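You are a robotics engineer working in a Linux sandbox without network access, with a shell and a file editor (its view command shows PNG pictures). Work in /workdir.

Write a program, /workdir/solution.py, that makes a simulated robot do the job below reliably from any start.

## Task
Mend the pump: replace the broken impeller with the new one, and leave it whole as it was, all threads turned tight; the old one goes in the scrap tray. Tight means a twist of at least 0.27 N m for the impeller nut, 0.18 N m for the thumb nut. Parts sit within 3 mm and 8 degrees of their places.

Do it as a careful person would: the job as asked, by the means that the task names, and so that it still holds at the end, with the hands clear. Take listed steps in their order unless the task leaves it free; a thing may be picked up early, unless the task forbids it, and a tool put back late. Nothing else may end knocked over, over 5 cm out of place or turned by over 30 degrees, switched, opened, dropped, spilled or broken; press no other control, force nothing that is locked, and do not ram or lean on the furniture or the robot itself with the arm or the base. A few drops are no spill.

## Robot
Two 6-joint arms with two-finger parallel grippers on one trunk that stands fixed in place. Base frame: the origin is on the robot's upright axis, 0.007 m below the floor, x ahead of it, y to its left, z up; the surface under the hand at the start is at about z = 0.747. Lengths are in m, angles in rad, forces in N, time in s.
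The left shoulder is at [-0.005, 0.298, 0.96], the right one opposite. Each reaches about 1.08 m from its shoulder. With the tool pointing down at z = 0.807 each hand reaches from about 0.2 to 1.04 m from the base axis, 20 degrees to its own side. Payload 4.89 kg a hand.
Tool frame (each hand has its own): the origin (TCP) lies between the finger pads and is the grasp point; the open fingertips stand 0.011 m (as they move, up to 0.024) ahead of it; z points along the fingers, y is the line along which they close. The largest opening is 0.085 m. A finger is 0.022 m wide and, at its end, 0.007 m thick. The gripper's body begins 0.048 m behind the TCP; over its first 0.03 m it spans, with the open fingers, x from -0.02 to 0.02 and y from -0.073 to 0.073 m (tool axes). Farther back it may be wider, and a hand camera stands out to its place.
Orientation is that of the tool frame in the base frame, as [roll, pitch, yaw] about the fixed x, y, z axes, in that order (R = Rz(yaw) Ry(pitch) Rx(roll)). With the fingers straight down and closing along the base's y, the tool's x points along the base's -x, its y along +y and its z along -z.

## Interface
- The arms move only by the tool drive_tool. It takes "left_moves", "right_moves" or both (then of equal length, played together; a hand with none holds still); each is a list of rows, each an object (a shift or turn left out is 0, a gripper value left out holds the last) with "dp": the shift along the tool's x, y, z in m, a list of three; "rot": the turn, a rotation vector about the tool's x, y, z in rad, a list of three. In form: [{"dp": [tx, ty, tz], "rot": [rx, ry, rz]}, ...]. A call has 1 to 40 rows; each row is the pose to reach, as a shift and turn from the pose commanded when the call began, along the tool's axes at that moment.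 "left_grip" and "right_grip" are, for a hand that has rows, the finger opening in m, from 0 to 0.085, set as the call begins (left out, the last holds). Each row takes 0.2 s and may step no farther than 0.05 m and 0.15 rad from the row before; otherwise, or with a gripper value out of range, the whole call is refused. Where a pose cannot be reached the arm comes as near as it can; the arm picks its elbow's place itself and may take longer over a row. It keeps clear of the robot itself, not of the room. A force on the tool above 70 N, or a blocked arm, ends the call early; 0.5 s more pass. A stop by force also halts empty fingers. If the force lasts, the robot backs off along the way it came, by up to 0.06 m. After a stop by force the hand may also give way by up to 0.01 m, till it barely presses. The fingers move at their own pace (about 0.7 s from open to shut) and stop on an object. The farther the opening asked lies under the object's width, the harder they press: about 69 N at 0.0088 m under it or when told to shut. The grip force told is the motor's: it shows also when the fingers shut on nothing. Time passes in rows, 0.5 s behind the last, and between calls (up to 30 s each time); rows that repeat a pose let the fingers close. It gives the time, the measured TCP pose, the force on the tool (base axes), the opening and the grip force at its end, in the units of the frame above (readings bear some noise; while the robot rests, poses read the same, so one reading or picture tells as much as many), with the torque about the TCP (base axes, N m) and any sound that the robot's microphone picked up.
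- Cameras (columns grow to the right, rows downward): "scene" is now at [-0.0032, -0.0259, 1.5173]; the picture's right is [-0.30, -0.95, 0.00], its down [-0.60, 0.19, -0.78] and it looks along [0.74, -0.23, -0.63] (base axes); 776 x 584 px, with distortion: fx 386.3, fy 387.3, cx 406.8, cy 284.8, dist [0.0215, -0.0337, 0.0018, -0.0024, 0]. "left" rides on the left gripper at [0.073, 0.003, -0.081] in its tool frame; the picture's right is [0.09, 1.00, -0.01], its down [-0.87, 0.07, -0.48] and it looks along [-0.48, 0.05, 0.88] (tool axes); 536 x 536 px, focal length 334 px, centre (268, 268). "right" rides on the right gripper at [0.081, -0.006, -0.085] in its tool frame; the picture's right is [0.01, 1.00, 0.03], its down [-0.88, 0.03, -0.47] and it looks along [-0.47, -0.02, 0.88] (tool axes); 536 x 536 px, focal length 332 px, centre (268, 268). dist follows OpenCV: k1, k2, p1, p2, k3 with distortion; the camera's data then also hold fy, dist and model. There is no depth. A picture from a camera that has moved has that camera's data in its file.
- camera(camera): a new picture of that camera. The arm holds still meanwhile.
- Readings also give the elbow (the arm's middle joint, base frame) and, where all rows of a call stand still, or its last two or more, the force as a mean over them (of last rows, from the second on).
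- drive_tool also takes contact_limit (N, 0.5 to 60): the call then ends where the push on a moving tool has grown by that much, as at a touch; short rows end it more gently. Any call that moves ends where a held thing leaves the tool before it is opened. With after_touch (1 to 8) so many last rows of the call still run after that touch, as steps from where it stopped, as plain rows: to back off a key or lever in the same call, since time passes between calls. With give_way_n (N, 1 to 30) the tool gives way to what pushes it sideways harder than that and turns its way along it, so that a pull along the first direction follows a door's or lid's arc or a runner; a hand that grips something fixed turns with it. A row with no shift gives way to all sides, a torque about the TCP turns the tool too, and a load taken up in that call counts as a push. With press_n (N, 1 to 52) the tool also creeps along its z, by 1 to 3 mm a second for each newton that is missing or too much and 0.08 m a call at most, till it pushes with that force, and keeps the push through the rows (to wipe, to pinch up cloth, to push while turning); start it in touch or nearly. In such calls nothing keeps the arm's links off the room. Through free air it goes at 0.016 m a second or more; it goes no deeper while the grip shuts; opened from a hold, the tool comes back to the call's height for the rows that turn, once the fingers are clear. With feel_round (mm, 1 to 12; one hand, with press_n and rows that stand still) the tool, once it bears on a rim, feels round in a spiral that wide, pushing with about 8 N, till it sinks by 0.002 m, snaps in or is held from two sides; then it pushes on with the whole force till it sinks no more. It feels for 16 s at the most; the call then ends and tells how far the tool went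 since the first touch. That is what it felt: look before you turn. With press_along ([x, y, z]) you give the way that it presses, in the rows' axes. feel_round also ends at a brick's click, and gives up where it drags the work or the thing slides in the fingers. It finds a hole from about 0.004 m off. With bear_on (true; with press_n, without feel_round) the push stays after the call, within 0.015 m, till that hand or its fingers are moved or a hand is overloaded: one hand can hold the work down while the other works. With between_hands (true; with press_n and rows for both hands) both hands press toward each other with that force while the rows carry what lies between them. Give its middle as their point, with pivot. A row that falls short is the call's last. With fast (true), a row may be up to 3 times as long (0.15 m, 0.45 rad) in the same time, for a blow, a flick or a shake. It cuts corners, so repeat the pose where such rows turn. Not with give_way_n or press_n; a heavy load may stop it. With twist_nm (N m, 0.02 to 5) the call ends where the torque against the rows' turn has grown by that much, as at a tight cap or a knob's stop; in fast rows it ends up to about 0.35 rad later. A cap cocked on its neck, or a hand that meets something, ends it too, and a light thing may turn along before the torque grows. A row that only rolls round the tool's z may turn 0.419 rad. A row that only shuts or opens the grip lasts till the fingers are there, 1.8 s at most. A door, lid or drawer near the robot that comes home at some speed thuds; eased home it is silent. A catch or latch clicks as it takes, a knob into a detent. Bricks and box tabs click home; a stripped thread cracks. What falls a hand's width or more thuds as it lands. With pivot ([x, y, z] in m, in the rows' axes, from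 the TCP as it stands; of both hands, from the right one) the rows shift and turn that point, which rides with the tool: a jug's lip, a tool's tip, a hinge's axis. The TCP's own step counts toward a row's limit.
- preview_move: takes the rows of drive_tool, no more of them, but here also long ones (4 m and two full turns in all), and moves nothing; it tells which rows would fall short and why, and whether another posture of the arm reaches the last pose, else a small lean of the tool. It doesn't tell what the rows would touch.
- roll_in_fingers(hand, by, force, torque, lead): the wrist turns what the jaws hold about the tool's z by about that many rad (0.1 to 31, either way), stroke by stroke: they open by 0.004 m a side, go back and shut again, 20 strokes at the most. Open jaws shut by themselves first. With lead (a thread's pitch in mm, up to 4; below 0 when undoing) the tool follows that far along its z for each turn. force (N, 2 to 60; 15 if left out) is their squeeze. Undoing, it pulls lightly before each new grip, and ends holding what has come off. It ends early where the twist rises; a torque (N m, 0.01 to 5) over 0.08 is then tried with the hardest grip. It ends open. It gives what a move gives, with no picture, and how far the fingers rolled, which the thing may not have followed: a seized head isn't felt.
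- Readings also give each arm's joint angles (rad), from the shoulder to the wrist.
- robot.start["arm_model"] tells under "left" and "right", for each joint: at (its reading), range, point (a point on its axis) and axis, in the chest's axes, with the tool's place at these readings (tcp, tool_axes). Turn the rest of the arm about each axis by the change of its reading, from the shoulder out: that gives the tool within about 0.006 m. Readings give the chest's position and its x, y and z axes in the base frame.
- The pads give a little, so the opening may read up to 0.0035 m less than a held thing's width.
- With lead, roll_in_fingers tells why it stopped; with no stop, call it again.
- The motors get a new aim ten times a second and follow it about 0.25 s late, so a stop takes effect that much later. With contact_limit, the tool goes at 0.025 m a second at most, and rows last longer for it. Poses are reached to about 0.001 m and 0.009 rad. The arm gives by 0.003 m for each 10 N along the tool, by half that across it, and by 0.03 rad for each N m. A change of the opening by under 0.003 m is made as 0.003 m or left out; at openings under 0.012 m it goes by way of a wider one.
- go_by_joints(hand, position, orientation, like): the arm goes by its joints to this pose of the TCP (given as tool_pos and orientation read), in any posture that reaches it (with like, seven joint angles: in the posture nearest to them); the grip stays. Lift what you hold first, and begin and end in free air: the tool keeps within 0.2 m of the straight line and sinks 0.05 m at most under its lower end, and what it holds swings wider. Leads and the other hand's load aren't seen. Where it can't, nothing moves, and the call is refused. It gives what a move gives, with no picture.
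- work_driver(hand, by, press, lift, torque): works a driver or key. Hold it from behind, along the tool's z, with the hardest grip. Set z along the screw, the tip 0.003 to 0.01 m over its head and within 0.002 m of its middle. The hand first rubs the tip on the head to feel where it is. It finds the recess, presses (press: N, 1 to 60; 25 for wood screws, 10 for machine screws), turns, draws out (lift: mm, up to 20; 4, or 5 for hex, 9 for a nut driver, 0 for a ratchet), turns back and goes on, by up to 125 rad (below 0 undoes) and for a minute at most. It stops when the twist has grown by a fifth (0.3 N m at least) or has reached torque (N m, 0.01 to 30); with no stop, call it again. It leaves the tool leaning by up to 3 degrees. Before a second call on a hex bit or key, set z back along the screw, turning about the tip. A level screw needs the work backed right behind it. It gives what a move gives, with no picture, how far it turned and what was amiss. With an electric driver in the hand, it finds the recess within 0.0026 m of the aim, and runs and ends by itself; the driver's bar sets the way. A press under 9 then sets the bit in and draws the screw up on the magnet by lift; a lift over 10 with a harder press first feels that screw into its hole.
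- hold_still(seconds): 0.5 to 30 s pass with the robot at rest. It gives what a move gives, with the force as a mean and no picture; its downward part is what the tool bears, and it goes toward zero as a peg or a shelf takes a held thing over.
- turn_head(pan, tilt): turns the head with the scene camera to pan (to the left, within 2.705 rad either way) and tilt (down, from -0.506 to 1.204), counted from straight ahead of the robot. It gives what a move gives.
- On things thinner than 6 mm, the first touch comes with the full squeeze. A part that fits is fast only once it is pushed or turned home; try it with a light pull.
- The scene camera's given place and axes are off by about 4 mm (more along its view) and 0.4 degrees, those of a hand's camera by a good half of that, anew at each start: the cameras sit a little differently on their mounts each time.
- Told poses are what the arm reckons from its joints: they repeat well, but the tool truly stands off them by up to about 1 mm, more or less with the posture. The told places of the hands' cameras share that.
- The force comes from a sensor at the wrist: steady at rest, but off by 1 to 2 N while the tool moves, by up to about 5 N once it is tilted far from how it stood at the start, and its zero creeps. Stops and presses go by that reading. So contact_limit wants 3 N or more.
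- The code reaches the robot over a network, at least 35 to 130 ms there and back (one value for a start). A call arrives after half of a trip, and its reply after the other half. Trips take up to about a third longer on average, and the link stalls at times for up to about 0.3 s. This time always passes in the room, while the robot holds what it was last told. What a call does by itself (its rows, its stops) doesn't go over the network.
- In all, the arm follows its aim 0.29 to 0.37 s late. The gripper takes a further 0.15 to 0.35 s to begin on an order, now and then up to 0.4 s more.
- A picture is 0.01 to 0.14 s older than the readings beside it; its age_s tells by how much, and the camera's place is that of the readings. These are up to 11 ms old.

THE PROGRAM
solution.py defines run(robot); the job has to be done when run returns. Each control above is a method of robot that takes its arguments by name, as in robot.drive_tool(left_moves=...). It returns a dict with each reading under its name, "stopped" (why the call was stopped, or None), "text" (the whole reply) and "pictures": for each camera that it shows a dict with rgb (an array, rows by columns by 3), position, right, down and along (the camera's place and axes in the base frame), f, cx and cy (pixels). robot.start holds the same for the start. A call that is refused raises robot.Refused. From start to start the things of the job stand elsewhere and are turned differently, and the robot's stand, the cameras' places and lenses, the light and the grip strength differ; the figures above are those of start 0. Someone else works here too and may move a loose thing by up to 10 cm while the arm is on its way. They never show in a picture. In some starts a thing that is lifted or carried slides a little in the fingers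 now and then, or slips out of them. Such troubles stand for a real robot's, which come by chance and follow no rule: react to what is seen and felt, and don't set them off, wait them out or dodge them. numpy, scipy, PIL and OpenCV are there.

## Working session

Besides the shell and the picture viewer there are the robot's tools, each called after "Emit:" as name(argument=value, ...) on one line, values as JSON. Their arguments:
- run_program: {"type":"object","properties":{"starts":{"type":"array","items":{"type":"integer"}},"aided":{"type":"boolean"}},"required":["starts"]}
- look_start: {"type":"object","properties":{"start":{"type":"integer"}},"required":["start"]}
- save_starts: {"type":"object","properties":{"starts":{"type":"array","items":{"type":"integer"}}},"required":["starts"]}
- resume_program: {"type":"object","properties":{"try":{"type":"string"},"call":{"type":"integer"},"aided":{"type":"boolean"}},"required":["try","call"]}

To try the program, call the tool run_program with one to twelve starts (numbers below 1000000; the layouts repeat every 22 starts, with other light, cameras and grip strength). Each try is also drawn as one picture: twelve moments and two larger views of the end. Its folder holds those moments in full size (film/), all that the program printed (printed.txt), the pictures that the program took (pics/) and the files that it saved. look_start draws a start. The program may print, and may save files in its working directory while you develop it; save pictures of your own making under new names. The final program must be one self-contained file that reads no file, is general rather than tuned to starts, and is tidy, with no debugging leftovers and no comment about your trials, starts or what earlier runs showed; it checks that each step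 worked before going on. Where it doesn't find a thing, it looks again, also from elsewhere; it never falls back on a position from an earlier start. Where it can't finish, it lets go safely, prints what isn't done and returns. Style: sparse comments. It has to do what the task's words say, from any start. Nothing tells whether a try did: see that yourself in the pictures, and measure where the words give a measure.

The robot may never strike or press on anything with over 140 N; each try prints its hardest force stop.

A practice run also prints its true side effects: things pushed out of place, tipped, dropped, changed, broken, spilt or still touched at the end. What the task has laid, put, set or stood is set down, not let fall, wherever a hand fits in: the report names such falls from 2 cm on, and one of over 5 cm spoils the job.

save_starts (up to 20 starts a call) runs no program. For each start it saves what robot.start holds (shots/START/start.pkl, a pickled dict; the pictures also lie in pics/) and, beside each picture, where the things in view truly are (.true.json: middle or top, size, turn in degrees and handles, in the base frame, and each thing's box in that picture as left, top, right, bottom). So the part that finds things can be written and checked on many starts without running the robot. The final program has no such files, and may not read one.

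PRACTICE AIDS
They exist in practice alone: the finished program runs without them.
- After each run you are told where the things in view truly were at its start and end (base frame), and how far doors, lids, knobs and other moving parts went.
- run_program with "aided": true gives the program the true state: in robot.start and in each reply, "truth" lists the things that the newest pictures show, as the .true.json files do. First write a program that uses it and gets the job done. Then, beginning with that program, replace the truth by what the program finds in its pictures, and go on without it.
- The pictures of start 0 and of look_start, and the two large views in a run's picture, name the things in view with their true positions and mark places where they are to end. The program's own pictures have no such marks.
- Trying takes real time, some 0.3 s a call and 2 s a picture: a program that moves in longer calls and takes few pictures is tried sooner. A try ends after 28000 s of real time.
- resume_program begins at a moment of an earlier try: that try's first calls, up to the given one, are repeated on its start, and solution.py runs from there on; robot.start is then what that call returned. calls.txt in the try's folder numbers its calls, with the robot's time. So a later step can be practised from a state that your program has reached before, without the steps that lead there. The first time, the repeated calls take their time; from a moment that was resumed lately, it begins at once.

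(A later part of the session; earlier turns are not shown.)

View /workdir/tmp/scenes0.png

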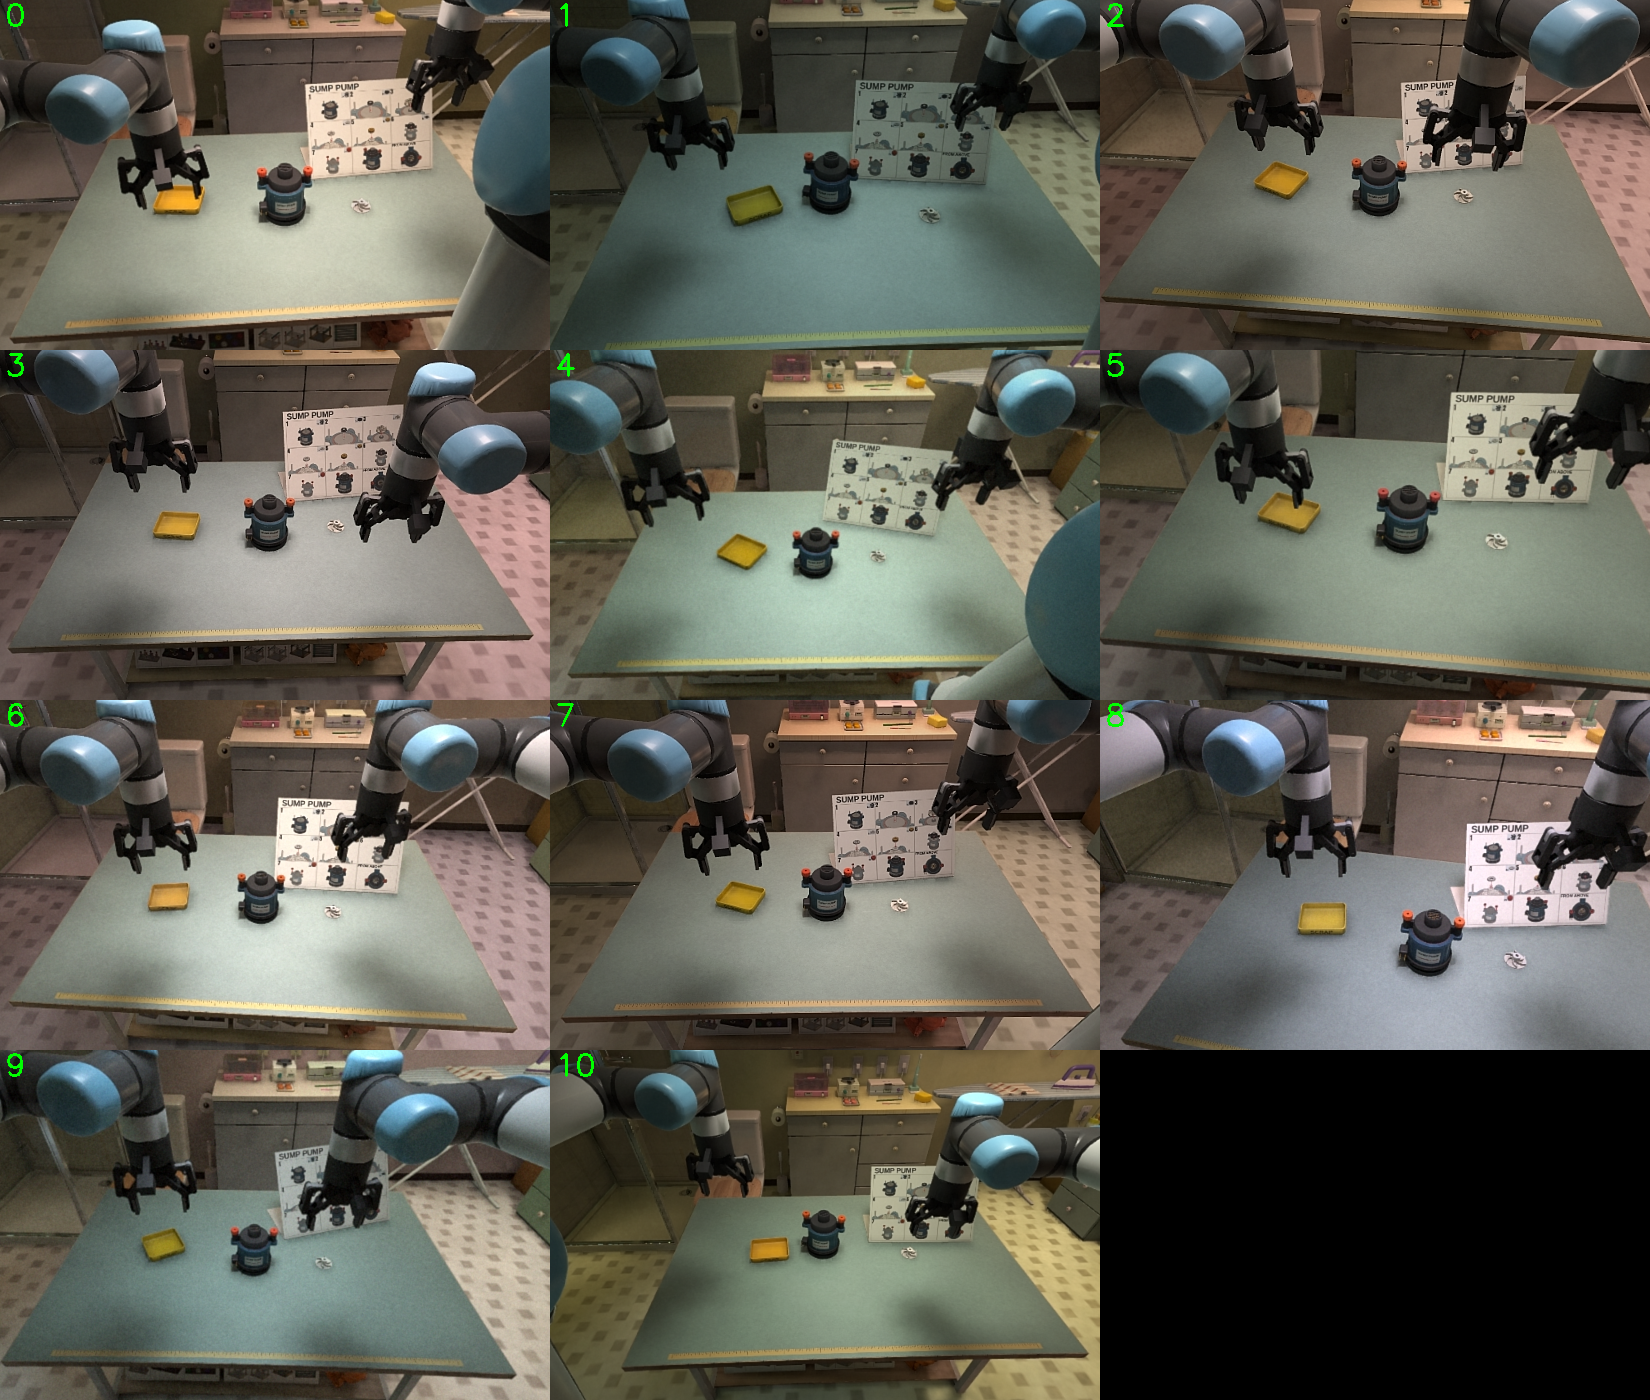

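View /workdir/tmp/scenes1.png

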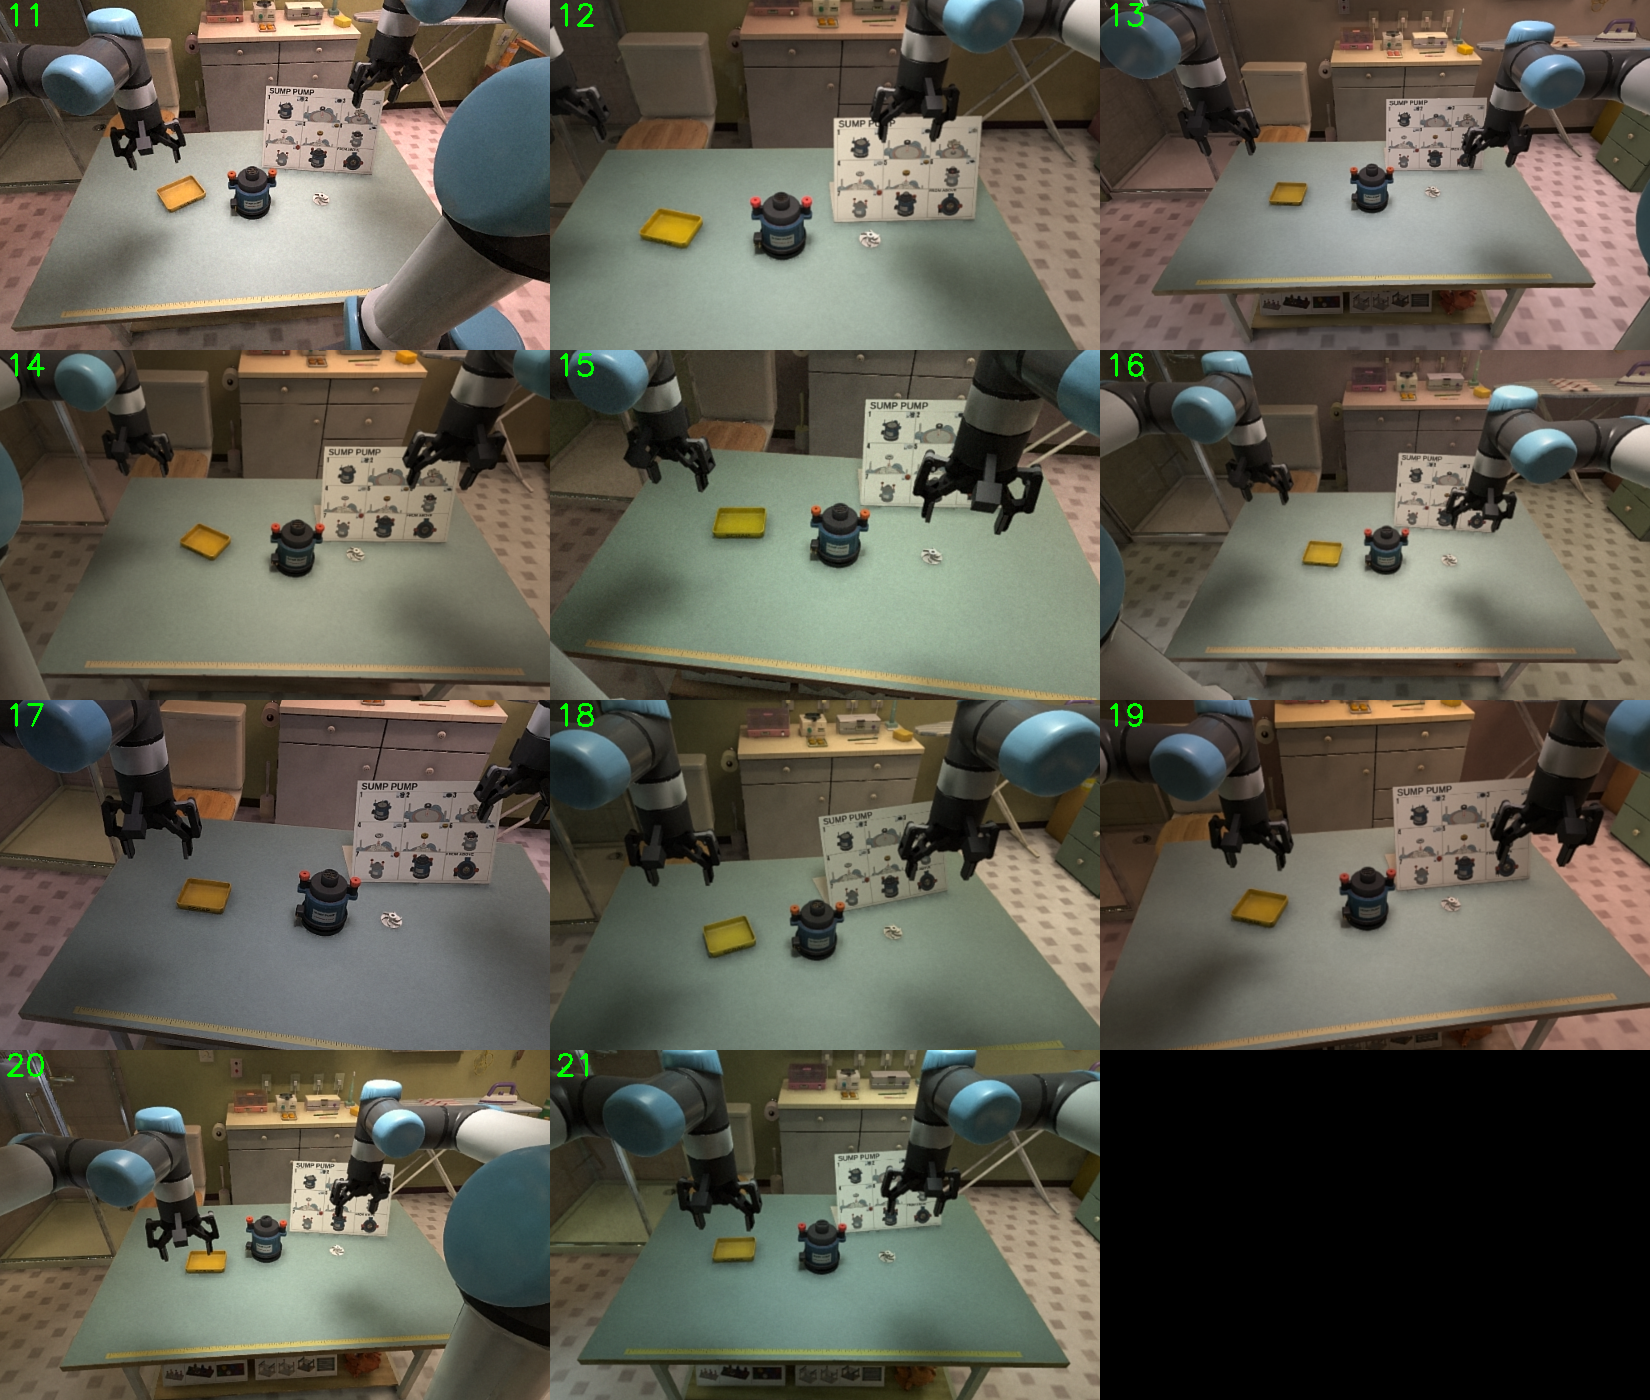

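```bash
cd /workdir; cat > base.py <<'EOF'
import numpy as np, cv2, pickle
from scipy.spatial.transform import Rotation as Rot

def down(yaw=0.0, pitch=0.0):
    return Rot.from_euler('z', yaw).as_matrix() @ Rot.from_euler('y', -pitch).as_matrix() @ np.diag([-1.0, 1.0, -1.0])

class Arm:
    def __init__(s, robot, side, state):
        s.robot, s.side, s.state = robot, side, state
    def rd(s, k): return s.state['last'][f'{s.side}_{k}']
    @property
    def p(s): return np.array(s.rd('tool_pos'))
    @property
    def R(s): return Rot.from_euler('xyz', s.rd('orientation')).as_matrix()
    def note(s, r, tag=''):
        s.state['last'] = r
        print(f"[{tag}] t={r['time']} {s.side} p={s.rd('tool_pos')} o={s.rd('orientation')} F={s.rd('ft_force')} T={s.rd('ft_torque')} gap={s.rd('finger_gap')} gf={s.rd('grasp_force')} stop={r['stopped']}")
        for l in r['text'].split('\n'):
            if not l.startswith(('left_','right_','time','chest','head')): print('      >', l)
        return r
    def drive(s, rows, grip=None, **kw):
        a = {f'{s.side}_moves': rows}
        if grip is not None: a[f'{s.side}_grip'] = float(grip)
        return s.note(s.robot.drive_tool(**a, **kw), 'drive '+str(kw))
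    def goto(s, p, R=None, grip=None, step=0.04, **kw):
        R = s.R if R is None else R
        dp = s.R.T @ (np.array(p) - s.p); rv = Rot.from_matrix(s.R.T @ R).as_rotvec()
        n = int(max(1, np.ceil(np.linalg.norm(dp)/step), np.ceil(np.linalg.norm(rv)/0.14)))
        n = min(n, 40)
        return s.drive([{'dp': list(dp*i/n), 'rot': list(rv*i/n)} for i in range(1, n+1)], grip, **kw)
    def look(s):
        r = s.robot.camera(camera=s.side)
        return r
def truth(r, name):
    return [t for t in r['truth'] if t['name'] == name]
EOF
cat > e1.py <<'EOF'
def run(robot):
    st = {'last': robot.start}
    L, Rr = Arm(robot, 'left', st), Arm(robot, 'right', st)
    print(robot.start['truth'])
    c = np.array(truth(robot.start, 'intake cover')[0]['centre'])
    ni = np.array(truth(robot.start, 'new impeller')[0]['centre'])
    pic = robot.start['pictures']['right']
    cp = Rr.R.T @ (pic['position'] - Rr.p); ca = Rr.R.T @ pic['along']
    def view(target, dist, R):
        p = np.array(target) - R @ (cp + ca*dist)
        r = Rr.goto(p, R)
        print(r.keys(), r['pictures'].keys())
        r = Rr.look()
        print(r.keys()); print(r['text']); print(r['truth'])
    L.goto([0.5, 0.35, 1.1])
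    view([0.98, -0.362, 0.87], 0.33, down(0, 0.6))
    view([0.98, -0.27, 0.93], 0.2, down(0, 0.6))
    view([0.98, -0.45, 0.93], 0.2, down(0, 0.6))
    view([0.94, -0.45, 0.83], 0.2, down(0, 0.5))
    view([0.94, -0.27, 0.83], 0.2, down(0, 0.5))
    view(ni, 0.16, down(0, 0))
    view(ni, 0.17, down(0, -0.45))
    view(ni, 0.16, down(0, 0.5))
    Rr.goto([0.7, -0.3, 1.0], down())
    view(c, 0.22, down(0, 0))
    view(c, 0.18, down(0, 0))
    view(c, 0.2, down(0, -0.45))
    view(c, 0.22, down(0, 0))
    view(c, 0.22, down(0, 0.5))
    view(c, 0.22, down(0, 0.95))
EOF
cat base.py e1.py > solution.py
```

```text
(no output)
```

Emit:
run_program(starts=[1], aided=true)

```text
start 1: the program ran to its end; ended at 27 s after 30 calls; force stops 0; side effects: none; picture: runs/003_start1/film.png
truly, at the start (base frame, m): spare sump pump middle [0.83, -0.08, 0.813], turned -105.0 degrees; new impeller middle [0.751, -0.353, 0.745], turned 6.0 degrees; intake cover middle [0.82, -0.077, 0.873], turned -105.0 degrees; impeller nut middle [0.82, -0.077, 0.887], turned -105.0 degrees; thumb nut middle [0.837, -0.017, 0.882], turned 135.0 degrees; thumb nut middle [0.804, -0.137, 0.882], turned -105.0 degrees; scrap top [0.795, 0.139, 0.738], turned -68.0 degrees; scrap tray middle [0.795, 0.139, 0.748], turned -68.0 degrees; sump pump leaflet middle [0.99, -0.362, 0.864], turned -96.0 degrees
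truly, at the end (base frame, m): spare sump pump middle [0.83, -0.08, 0.813], turned -105.0 degrees; intake cover middle [0.82, -0.077, 0.873], turned -105.0 degrees; thumb nut middle [0.837, -0.017, 0.882], turned 135.0 degrees; thumb nut middle [0.804, -0.137, 0.882], turned -105.0 degrees; scrap top [0.795, 0.139, 0.738], turned -68.0 degrees; scrap tray middle [0.795, 0.139, 0.748], turned -68.0 degrees; sump pump leaflet middle [0.99, -0.362, 0.864], turned -96.0 degrees
re': [0.837, -0.017, 0.882], 'size': [0.026, 0.026, 0.018], 'yaw': 135.0, 'tilt': 0, 'foot_top_z': [0.873, 0.891]}, {'name': 'thumb nut', 'centre': [0.804, -0.137, 0.882], 'size': [0.026, 0.026, 0.018], 'yaw': -105.0, 'tilt': 0, 'foot_top_z': [0.873, 0.891]}, {'name': 'scrap', 'top': [0.795, 0.139, 0.738], 'size': [0.133, 0.099], 'yaw': -68.0}, {'name': 'scrap tray', 'centre': [0.795, 0.139, 0.748], 'size': [0.14, 0.105, 0.028], 'yaw': -68.0, 'tilt': 0, 'foot_top_z': [0.734, 0.762]}, {'name': 'sump pump leaflet', 'centre': [0.99, -0.362, 0.864], 'size': [0.41, 0.188, 0.259], 'yaw': -96.0, 'tilt': 0, 'foot_top_z': [0.734, 0.993]}]
[drive {}] t=26.6 right p=[0.7251, -0.0848, 0.9458] o=[3.14, 0.946, 3.133] F=[-0.1, -1.9, -2.1] T=[0.16, -0.3, 0.24] gap=0.0852 gf=0.0 stop=None
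      > right joints allow a turn about the tool's z of: [2.793, -3.142]
dict_keys(['stopped', 'text', 'time', 'left_tool_pos', 'left_orientation', 'left_ft_force', 'left_ft_torque', 'left_finger_gap', 'left_grasp_force', 'left_joint angles', 'left_elbow', 'right_tool_pos', 'right_orientation', 'right_ft_force', 'right_ft_torque', 'right_finger_gap', 'right_grasp_force', 'right_joint angles', 'right_elbow', "right joints allow a turn about the tool's z of", 'chest position', 'chest axes', 'head pan, tilt', 'truth', 'pictures']) dict_keys([])
dict_keys(['stopped', 'text', 'taken', 'truth', 'pictures'])
taken
[{'name': 'spare sump pump', 'centre': [0.83, -0.08, 0.813], 'size': [0.153, 0.142, 0.159], 'yaw': -105.0, 'tilt': 0, 'foot_top_z': [0.734, 0.893]}, {'name': 'new impeller', 'centre': [0.751, -0.353, 0.745], 'size': [0.056, 0.053, 0.022], 'yaw': 6.0, 'tilt': 0, 'foot_top_z': [0.734, 0.756]}, {'name': 'intake cover', 'centre': [0.82, -0.077, 0.873], 'size': [0.144, 0.092, 0.053], 'yaw': -105.0, 'tilt': 0, 'foot_top_z': [0.846, 0.9]}, {'name': 'thumb nut', 'centre': [0.837, -0.017, 0.882], 'size': [0.026, 0.026, 0.018], 'yaw': 135.0, 'tilt': 0, 'foot_top_z': [0.873, 0.891]}, {'name': 'thumb nut', 'centre': [0.804, -0.137, 0.882], 'size': [0.026, 0.026, 0.018], 'yaw': -105.0, 'tilt': 0, 'foot_top_z': [0.873, 0.891]}, {'name': 'scrap', 'top': [0.795, 0.139, 0.738], 'size': [0.133, 0.099], 'yaw': -68.0}, {'name': 'scrap tray', 'centre': [0.795, 0.139, 0.748], 'size': [0.14, 0.105, 0.028], 'yaw': -68.0, 'tilt': 0, 'foot_top_z': [0.734, 0.762]}, {'name': 'sump pump leaflet', 'centre': [0.99, -0.362, 0.864], 'size': [0.41, 0.188, 0.259], 'yaw': -96.0, 'tilt': 0, 'foot_top_z': [0.734, 0.993]}]
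```

```bash
cd /workdir; ls runs/003_start1 runs/003_start1/pics; grep '^\[drive' runs/003_start1/printed.txt; cat runs/003_start1/calls.txt | head -5 | cut -c1-200
cat > mont.py <<'EOF'
import sys, cv2, numpy as np
out=sys.argv[1]; cols=int(sys.argv[2]); sc=float(sys.argv[3])
ims=[]
for f in sys.argv[4:]:
    crop=None
    if ':' in f: f,c=f.split(':'); crop=list(map(int,c.split(',')))
    im=cv2.imread(f)
    if crop: im=im[crop[1]:crop[3],crop[0]:crop[2]]
    im=cv2.resize(im,None,fx=sc,fy=sc,interpolation=cv2.INTER_CUBIC if sc>1 else cv2.INTER_AREA)
    cv2.putText(im,f.split('/')[-1][:-4],(4,16),0,0.5,(0,255,0),1)
    ims.append(im)
h=max(i.shape[0] for i in ims); w=max(i.shape[1] for i in ims)
ims=[cv2.copyMakeBorder(i,0,h-i.shape[0],0,w-i.shape[1],0) for i in ims]
while len(ims)%cols: ims.append(ims[0]*0)
cv2.imwrite(out,np.vstack([np.hstack(ims[i:i+cols]) for i in range(0,len(ims),cols)]))
EOF
F=($(ls runs/003_start1/pics/*right.png)); echo ${F[@]}
```

```text
runs/003_start1:
calls.txt
film
film.png
pics
printed.txt
solution.py

runs/003_start1/pics:
000_left.json
000_left.png
000_right.json
000_right.png
000_scene.json
000_scene.png
003_right.json
003_right.png
006_right.json
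006_right.png
008_right.json
008_right.png
010_right.json
010_right.png
013_right.json
013_right.png
015_right.json
015_right.png
017_right.json
017_right.png
020_right.json
020_right.png
023_right.json
023_right.png
026_right.json
026_right.png
028_right.json
028_right.png
030_right.json
030_right.png
032_right.json
032_right.png
035_right.json
035_right.png
[drive {}] t=1.7 left p=[0.4994, 0.3504, 1.1001] o=[-3.138, 0.002, -3.141] F=[0.3, 0.3, 0.7] T=[-0.01, 0.03, -0.03] gap=0.0852 gf=0.1 stop=None
[drive {}] t=3.4 right p=[0.8248, -0.3759, 1.0319] o=[-3.138, 0.597, -3.14] F=[-0.2, -1.2, -1.3] T=[0.12, -0.15, 0.11] gap=0.0852 gf=0.0 stop=None
[drive {}] t=5.2 right p=[0.9319, -0.2775, 1.0191] o=[3.137, 0.6, 3.138] F=[-1.4, -1.4, -1.0] T=[0.15, -0.26, 0.13] gap=0.0852 gf=0.0 stop=None
[drive {}] t=7.0 right p=[0.933, -0.4582, 1.019] o=[-3.138, 0.602, -3.14] F=[-0.7, -0.8, -1.0] T=[0.08, -0.17, 0.09] gap=0.0852 gf=0.1 stop=None
[drive {}] t=8.4 right p=[0.9019, -0.457, 0.9232] o=[3.142, 0.503, -3.142] F=[-0.6, -1.4, -0.9] T=[0.18, -0.15, 0.11] gap=0.0852 gf=0.2 stop=None
[drive {}] t=10.3 right p=[0.9007, -0.2767, 0.9231] o=[-3.14, 0.501, -3.14] F=[-0.5, -1.1, -1.6] T=[0.11, -0.19, 0.09] gap=0.0852 gf=0.0 stop=None
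[drive {}] t=12.1 right p=[0.7761, -0.3592, 0.8089] o=[3.138, -0.002, 3.142] F=[0.6, -0.1, 0.0] T=[0.01, 0.12, 0.0] gap=0.0852 gf=0.1 stop=None
[drive {}] t=13.7 right p=[0.8025, -0.358, 0.8005] o=[3.14, -0.449, -3.142] F=[-0.9, 1.2, 0.6] T=[-0.11, -0.17, 0.04] gap=0.0852 gf=0.1 stop=None
[drive {}] t=15.9 right p=[0.7432, -0.3587, 0.8124] o=[-3.136, 0.497, -3.142] F=[0.2, -0.7, -1.6] T=[0.07, -0.1, 0.06] gap=0.0852 gf=0.1 stop=None
[drive {}] t=17.9 right p=[0.6992, -0.3005, 1.0007] o=[3.137, 0.002, -3.14] F=[-0.1, 0.3, -0.6] T=[-0.03, -0.01, -0.01] gap=0.0852 gf=0.2 stop=None
[drive {}] t=20.0 right p=[0.8232, -0.0852, 0.9911] o=[-3.142, -0.005, -3.14] F=[-0.7, 1.0, -0.4] T=[-0.13, -0.11, 0.0] gap=0.0852 gf=0.0 stop=None
[drive {}] t=21.0 right p=[0.8385, -0.0837, 0.9548] o=[3.14, 0.005, -3.14] F=[0.0, 1.5, 0.6] T=[-0.22, 0.01, 0.01] gap=0.0852 gf=0.2 stop=None
[drive {}] t=22.1 right p=[0.8491, -0.0845, 0.9556] o=[-3.141, -0.132, -3.139] F=[-0.2, 1.2, 0.6] T=[-0.17, -0.03, 0.02] gap=0.0852 gf=0.0 stop=None
[drive {}] t=23.4 right p=[0.8231, -0.0852, 0.9914] o=[3.14, -0.005, -3.14] F=[0.2, 0.3, -0.2] T=[-0.04, 0.0, -0.02] gap=0.0852 gf=0.0 stop=None
[drive {}] t=24.9 right p=[0.7664, -0.0855, 0.9793] o=[-3.136, 0.504, -3.14] F=[-0.4, -1.3, -0.9] T=[0.15, -0.13, 0.11] gap=0.0852 gf=0.0 stop=None
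[drive {}] t=26.6 right p=[0.7251, -0.0848, 0.9458] o=[3.14, 0.946, 3.133] F=[-0.1, -1.9, -2.1] T=[0.16, -0.3, 0.24] gap=0.0852 gf=0.0 stop=None
1 1.7 s drive_tool
2 3.4 s drive_tool
3 3.5 s camera
4 5.2 s drive_tool
5 5.3 s camera
runs/003_start1/pics/000_right.png runs/003_start1/pics/003_right.png runs/003_start1/pics/006_right.png runs/003_start1/pics/008_right.png runs/003_start1/pics/010_right.png runs/003_start1/pics/013_right.png runs/003_start1/pics/015_right.png runs/003_start1/pics/017_right.png runs/003_start1/pics/020_right.png runs/003_start1/pics/023_right.png runs/003_start1/pics/026_right.png runs/003_start1/pics/028_right.png runs/003_start1/pics/030_right.png runs/003_start1/pics/032_right.png runs/003_start1/pics/035_right.png
```

```bash
cd /workdir; F=($(ls runs/003_start1/pics/*right.png)); python3 mont.py tmp/a.png 3 1 ${F[@]:1:5}; python3 -c "
import cv2; cv2.imwrite('tmp/a.png',cv2.imread('tmp/a.png')[::-1,::-1])"; python3 mont.py tmp/b.png 3 1 ${F[@]:6:9}
```

```text
(no output)
```

View /workdir/tmp/a.png

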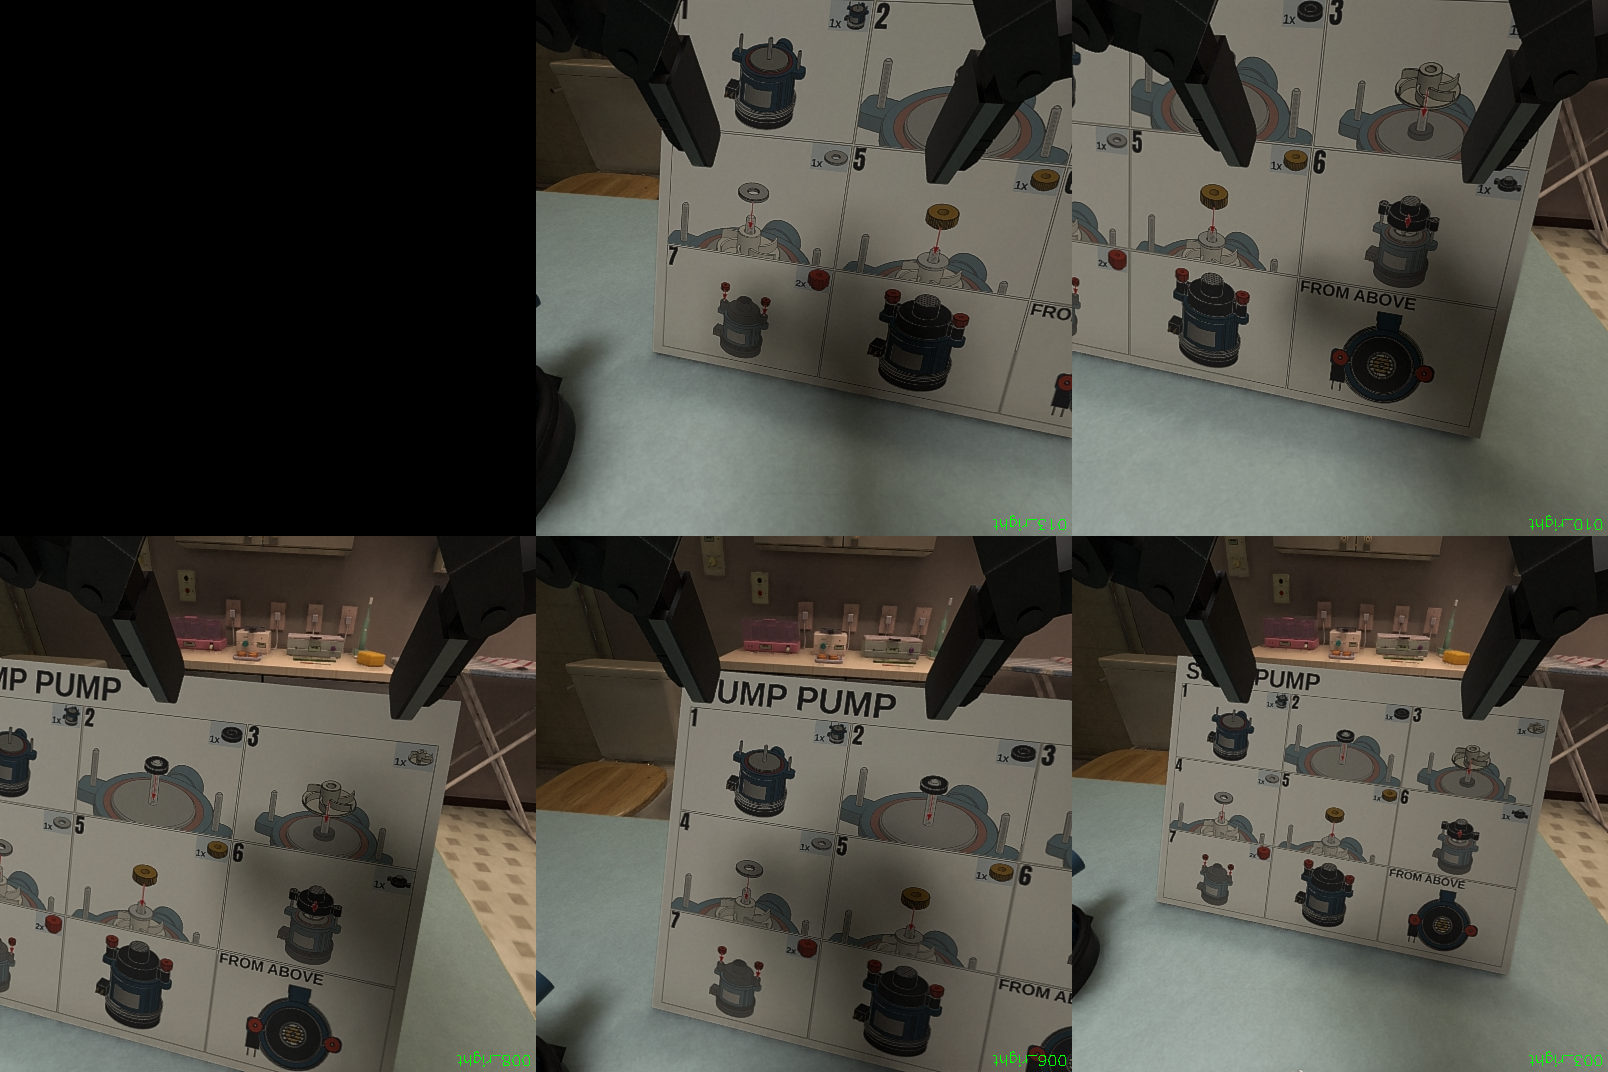

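View /workdir/tmp/b.png

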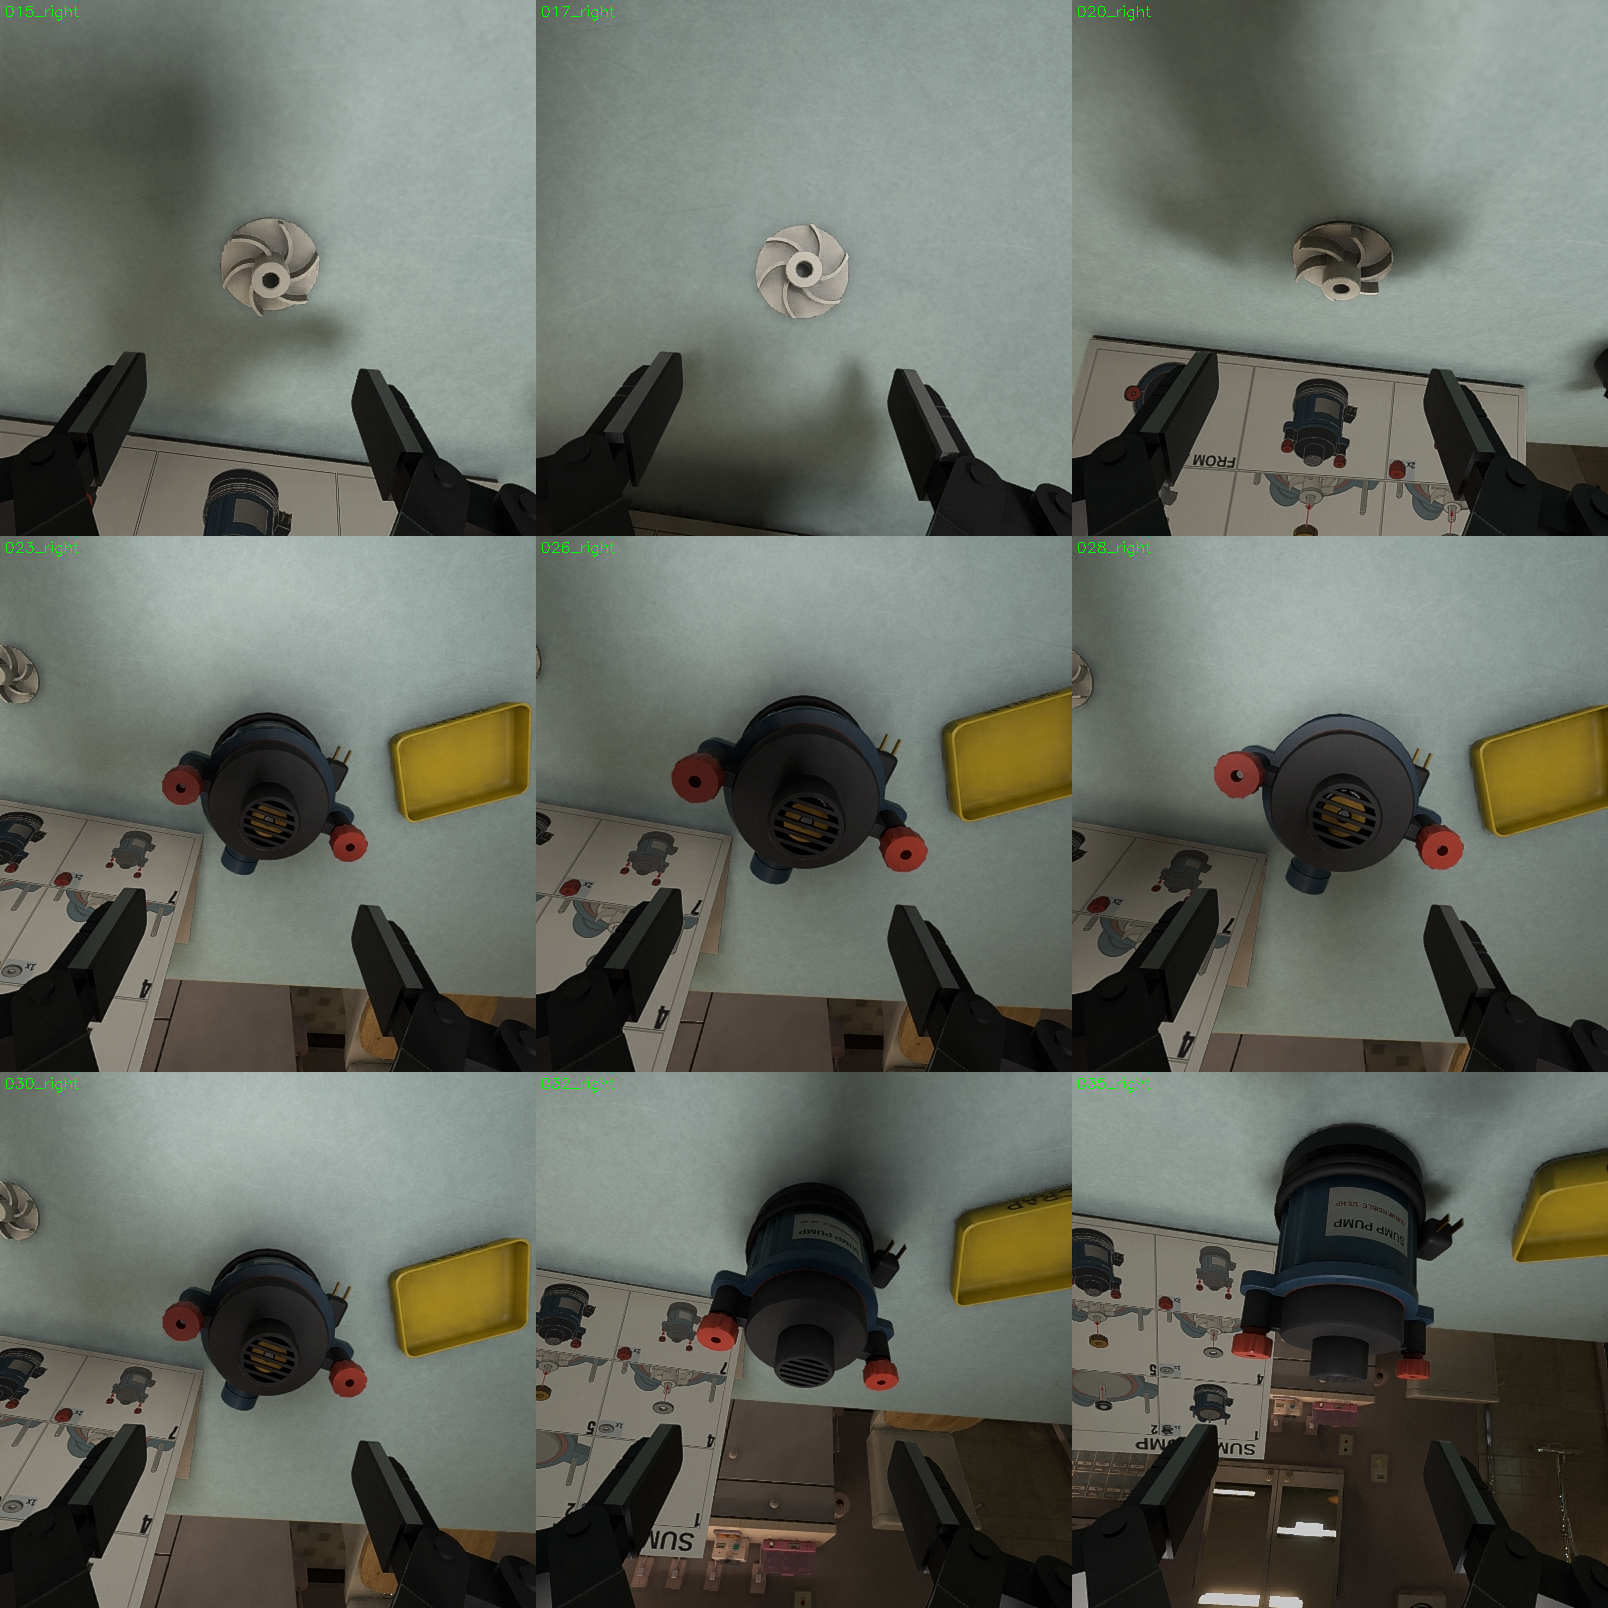

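```bash
cd /workdir; P=runs/003_start1/pics; python3 mont.py tmp/a.png 3 4 $P/017_right.png:208,210,328,330 $P/015_right.png:208,210,328,330 $P/020_right.png:208,200,328,320 $P/010_right.png:120,380,240,500 $P/013_right.png:260,250,380,370 $P/013_right.png:70,230,190,350
```

```text
(no output)
```

View /workdir/tmp/a.png

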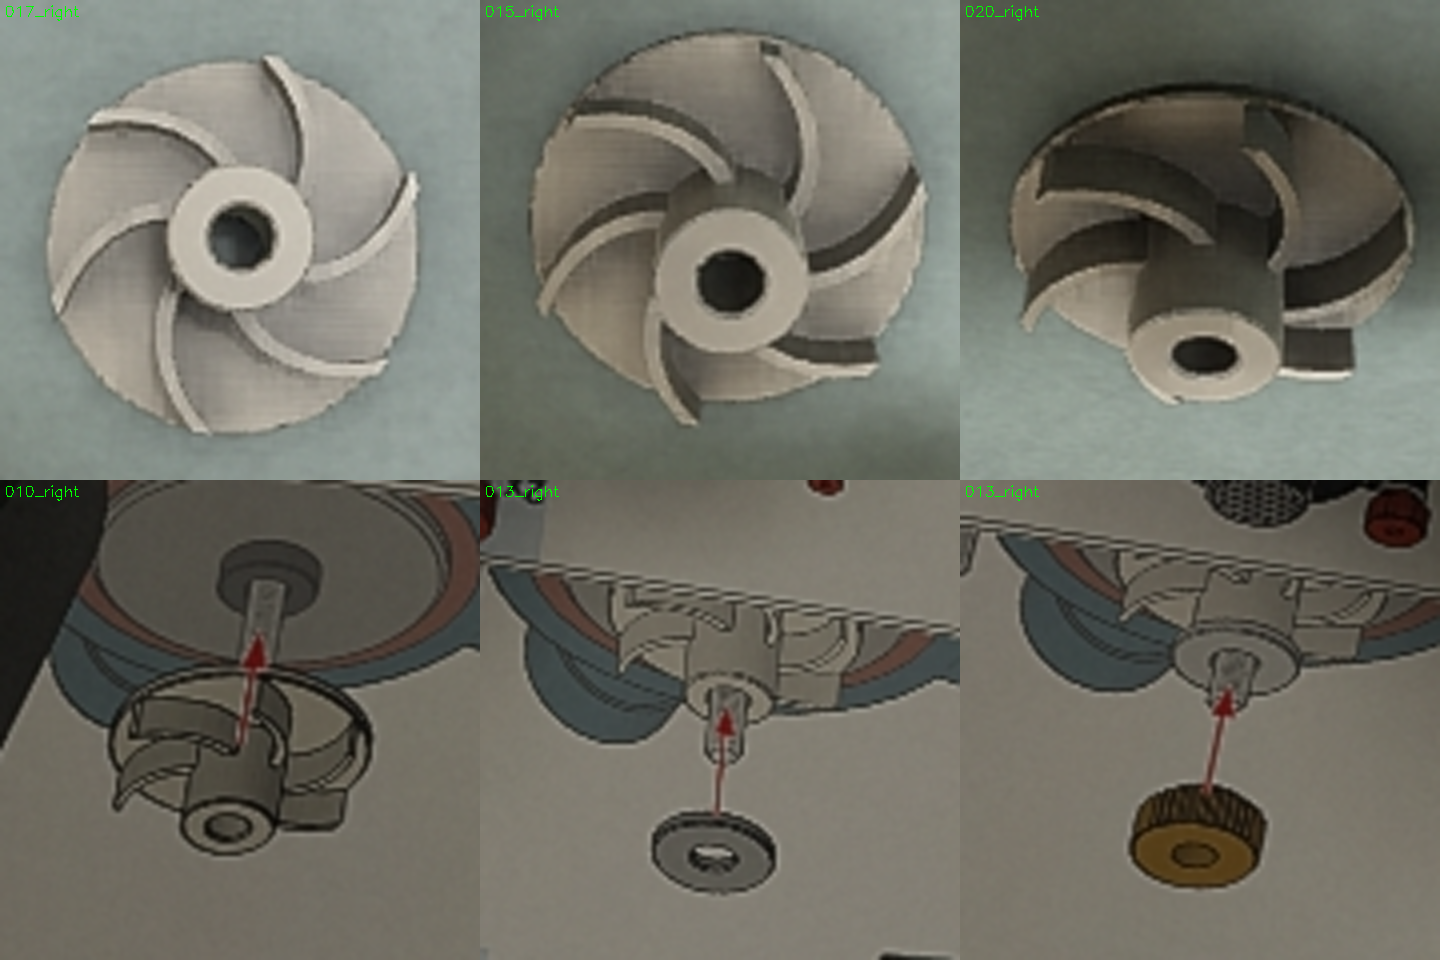

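```bash
cd /workdir; cat > e2.py <<'EOF'
def show(r, *names):
    for t in r['truth']:
        if not names or any(n in t['name'] for n in names): print('    T', t['name'], t.get('centre'), t.get('size'), t.get('yaw'), t.get('tilt'), t.get('foot_top_z'))
def run(robot):
    st = {'last': robot.start}
    L, A = Arm(robot, 'left', st), Arm(robot, 'right', st)
    c = np.array(truth(robot.start, 'intake cover')[0]['centre'])
    nuts = sorted(truth(robot.start, 'thumb nut'), key=lambda t: t['centre'][1])
    zt = truth(robot.start, 'new impeller')[0]['foot_top_z'][0]
    L.goto([0.5, 0.35, 1.1])
    A.goto([0.65, -0.2, zt+0.05], down())
    for g in (0.0, 0.02, 0.026, 0.04, 0.06, 0.085):
        A.goto([0.65, -0.2, zt+0.034], down(), grip=g)
        A.drive([{}]*3)
        A.look()
        A.goto([0.65, -0.2, zt+0.0], down(), step=0.001, contact_limit=3)
        A.note(robot.hold_still(seconds=0.5), 'hold')
        A.goto([0.65, -0.2, zt+0.034], down())
    n = nuts[0]; top = n['foot_top_z'][1]; xy = n['centre'][:2]
    A.goto([0.65, -0.2, top+0.08], down(), grip=0.04)
    R = down(np.radians(-15+90))
    A.goto([*xy, top+0.06], R)
    A.goto([*xy, top+0.04], R)
    A.look()
    A.goto([*xy, top+0.015], R, step=0.005)
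    show(A.look(), 'nut')
    for i in range(5):
        A.note(robot.roll_in_fingers(hand='right', by=-6.28, lead=-1.5, force=20), 'roll')
        show(A.look(), 'thumb', 'sump')
EOF
cat base.py e2.py > solution.py
```

```text
(no output)
```

Emit:
run_program(starts=[1], aided=true)

```text
start 1: the program ran to its end; ended at 244 s after 54 calls; force stops 0; side effects: the hand isn't clear of sp thumb1; sp thumb1 was turned back after it was tightened; picture: runs/004_start1/film.png
truly, at the start (base frame, m): spare sump pump middle [0.83, -0.08, 0.813], turned -105.0 degrees; new impeller middle [0.751, -0.353, 0.745], turned 6.0 degrees; intake cover middle [0.82, -0.077, 0.873], turned -105.0 degrees; impeller nut middle [0.82, -0.077, 0.887], turned -105.0 degrees; thumb nut middle [0.837, -0.017, 0.882], turned 135.0 degrees; thumb nut middle [0.804, -0.137, 0.882], turned -105.0 degrees; scrap top [0.795, 0.139, 0.738], turned -68.0 degrees; scrap tray middle [0.795, 0.139, 0.748], turned -68.0 degrees; sump pump leaflet middle [0.99, -0.362, 0.864], turned -96.0 degrees
truly, at the end (base frame, m): spare sump pump middle [0.83, -0.08, 0.813], turned -105.0 degrees; new impeller middle [0.751, -0.353, 0.745], turned 6.0 degrees; intake cover middle [0.82, -0.077, 0.873], turned -105.0 degrees; impeller nut middle [0.82, -0.077, 0.887], turned -105.0 degrees; thumb nut middle [0.837, -0.017, 0.882], turned 135.0 degrees; thumb nut middle [0.804, -0.137, 0.887], turned -105.0 degrees; scrap top [0.795, 0.139, 0.738], turned -68.0 degrees; sump pump leaflet middle [0.99, -0.362, 0.864], turned -96.0 degrees; scrap tray middle [0.795, 0.139, 0.748], turned -68.0 degrees
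 pump [0.83, -0.08, 0.813] [0.153, 0.142, 0.159] -105.0 0 [0.734, 0.893]
    T thumb nut [0.837, -0.017, 0.882] [0.026, 0.026, 0.018] 135.0 0 [0.873, 0.891]
    T thumb nut [0.804, -0.137, 0.883] [0.026, 0.026, 0.018] -106.0 0 [0.874, 0.892]
    T sump pump leaflet [0.99, -0.362, 0.864] [0.41, 0.188, 0.259] -96.0 0 [0.734, 0.993]
[roll] t=134.8 right p=[0.804, -0.1366, 0.9092] o=[-3.135, 0.009, -1.836] F=[-0.8, 0.6, -0.4] T=[-0.08, -0.12, -0.01] gap=0.0388 gf=0.1 stop=None
      > fingers rolled: -6.283
      > strokes: 4
    T spare sump pump [0.83, -0.08, 0.813] [0.153, 0.142, 0.159] -105.0 0 [0.734, 0.893]
    T thumb nut [0.837, -0.017, 0.882] [0.026, 0.026, 0.018] 135.0 0 [0.873, 0.891]
    T thumb nut [0.804, -0.137, 0.884] [0.026, 0.026, 0.018] -106.0 0 [0.875, 0.893]
    T sump pump leaflet [0.99, -0.362, 0.864] [0.41, 0.188, 0.259] -96.0 0 [0.734, 0.993]
[roll] t=170.2 right p=[0.8042, -0.1376, 0.9107] o=[3.126, 0.021, -1.831] F=[-1.0, 0.4, -0.4] T=[-0.05, -0.15, 0.01] gap=0.0388 gf=0.0 stop=None
      > fingers rolled: -6.283
      > strokes: 4
    T spare sump pump [0.83, -0.08, 0.813] [0.153, 0.142, 0.159] -105.0 0 [0.734, 0.893]
    T thumb nut [0.837, -0.017, 0.882] [0.026, 0.026, 0.018] 135.0 0 [0.873, 0.891]
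    T thumb nut [0.804, -0.137, 0.885] [0.026, 0.026, 0.018] -106.0 0 [0.876, 0.894]
    T sump pump leaflet [0.99, -0.362, 0.864] [0.41, 0.188, 0.259] -96.0 0 [0.734, 0.993]
[roll] t=207.2 right p=[0.8044, -0.1378, 0.9116] o=[3.109, 0.019, -1.832] F=[-0.3, 1.2, 0.2] T=[-0.16, -0.05, 0.0] gap=0.0388 gf=0.1 stop=None
      > fingers rolled: -6.283
      > strokes: 4
    T spare sump pump [0.83, -0.08, 0.813] [0.153, 0.142, 0.159] -105.0 0 [0.734, 0.893]
    T thumb nut [0.837, -0.017, 0.882] [0.026, 0.026, 0.018] 135.0 0 [0.873, 0.891]
    T thumb nut [0.804, -0.137, 0.886] [0.026, 0.026, 0.018] -106.0 0 [0.877, 0.895]
    T sump pump leaflet [0.99, -0.362, 0.864] [0.41, 0.188, 0.259] -96.0 0 [0.734, 0.993]
[roll] t=244.2 right p=[0.8044, -0.1383, 0.9137] o=[3.114, 0.014, -1.831] F=[0.0, 0.8, 0.6] T=[-0.11, 0.0, -0.01] gap=0.0388 gf=0.1 stop=None
      > fingers rolled: -6.283
      > strokes: 4
    T spare sump pump [0.83, -0.08, 0.813] [0.153, 0.142, 0.159] -105.0 0 [0.734, 0.893]
    T thumb nut [0.837, -0.017, 0.882] [0.026, 0.026, 0.018] 135.0 0 [0.873, 0.891]
    T thumb nut [0.804, -0.137, 0.887] [0.026, 0.026, 0.018] -105.0 0 [0.878, 0.896]
    T sump pump leaflet [0.99, -0.362, 0.864] [0.41, 0.188, 0.259] -96.0 0 [0.734, 0.993]
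```

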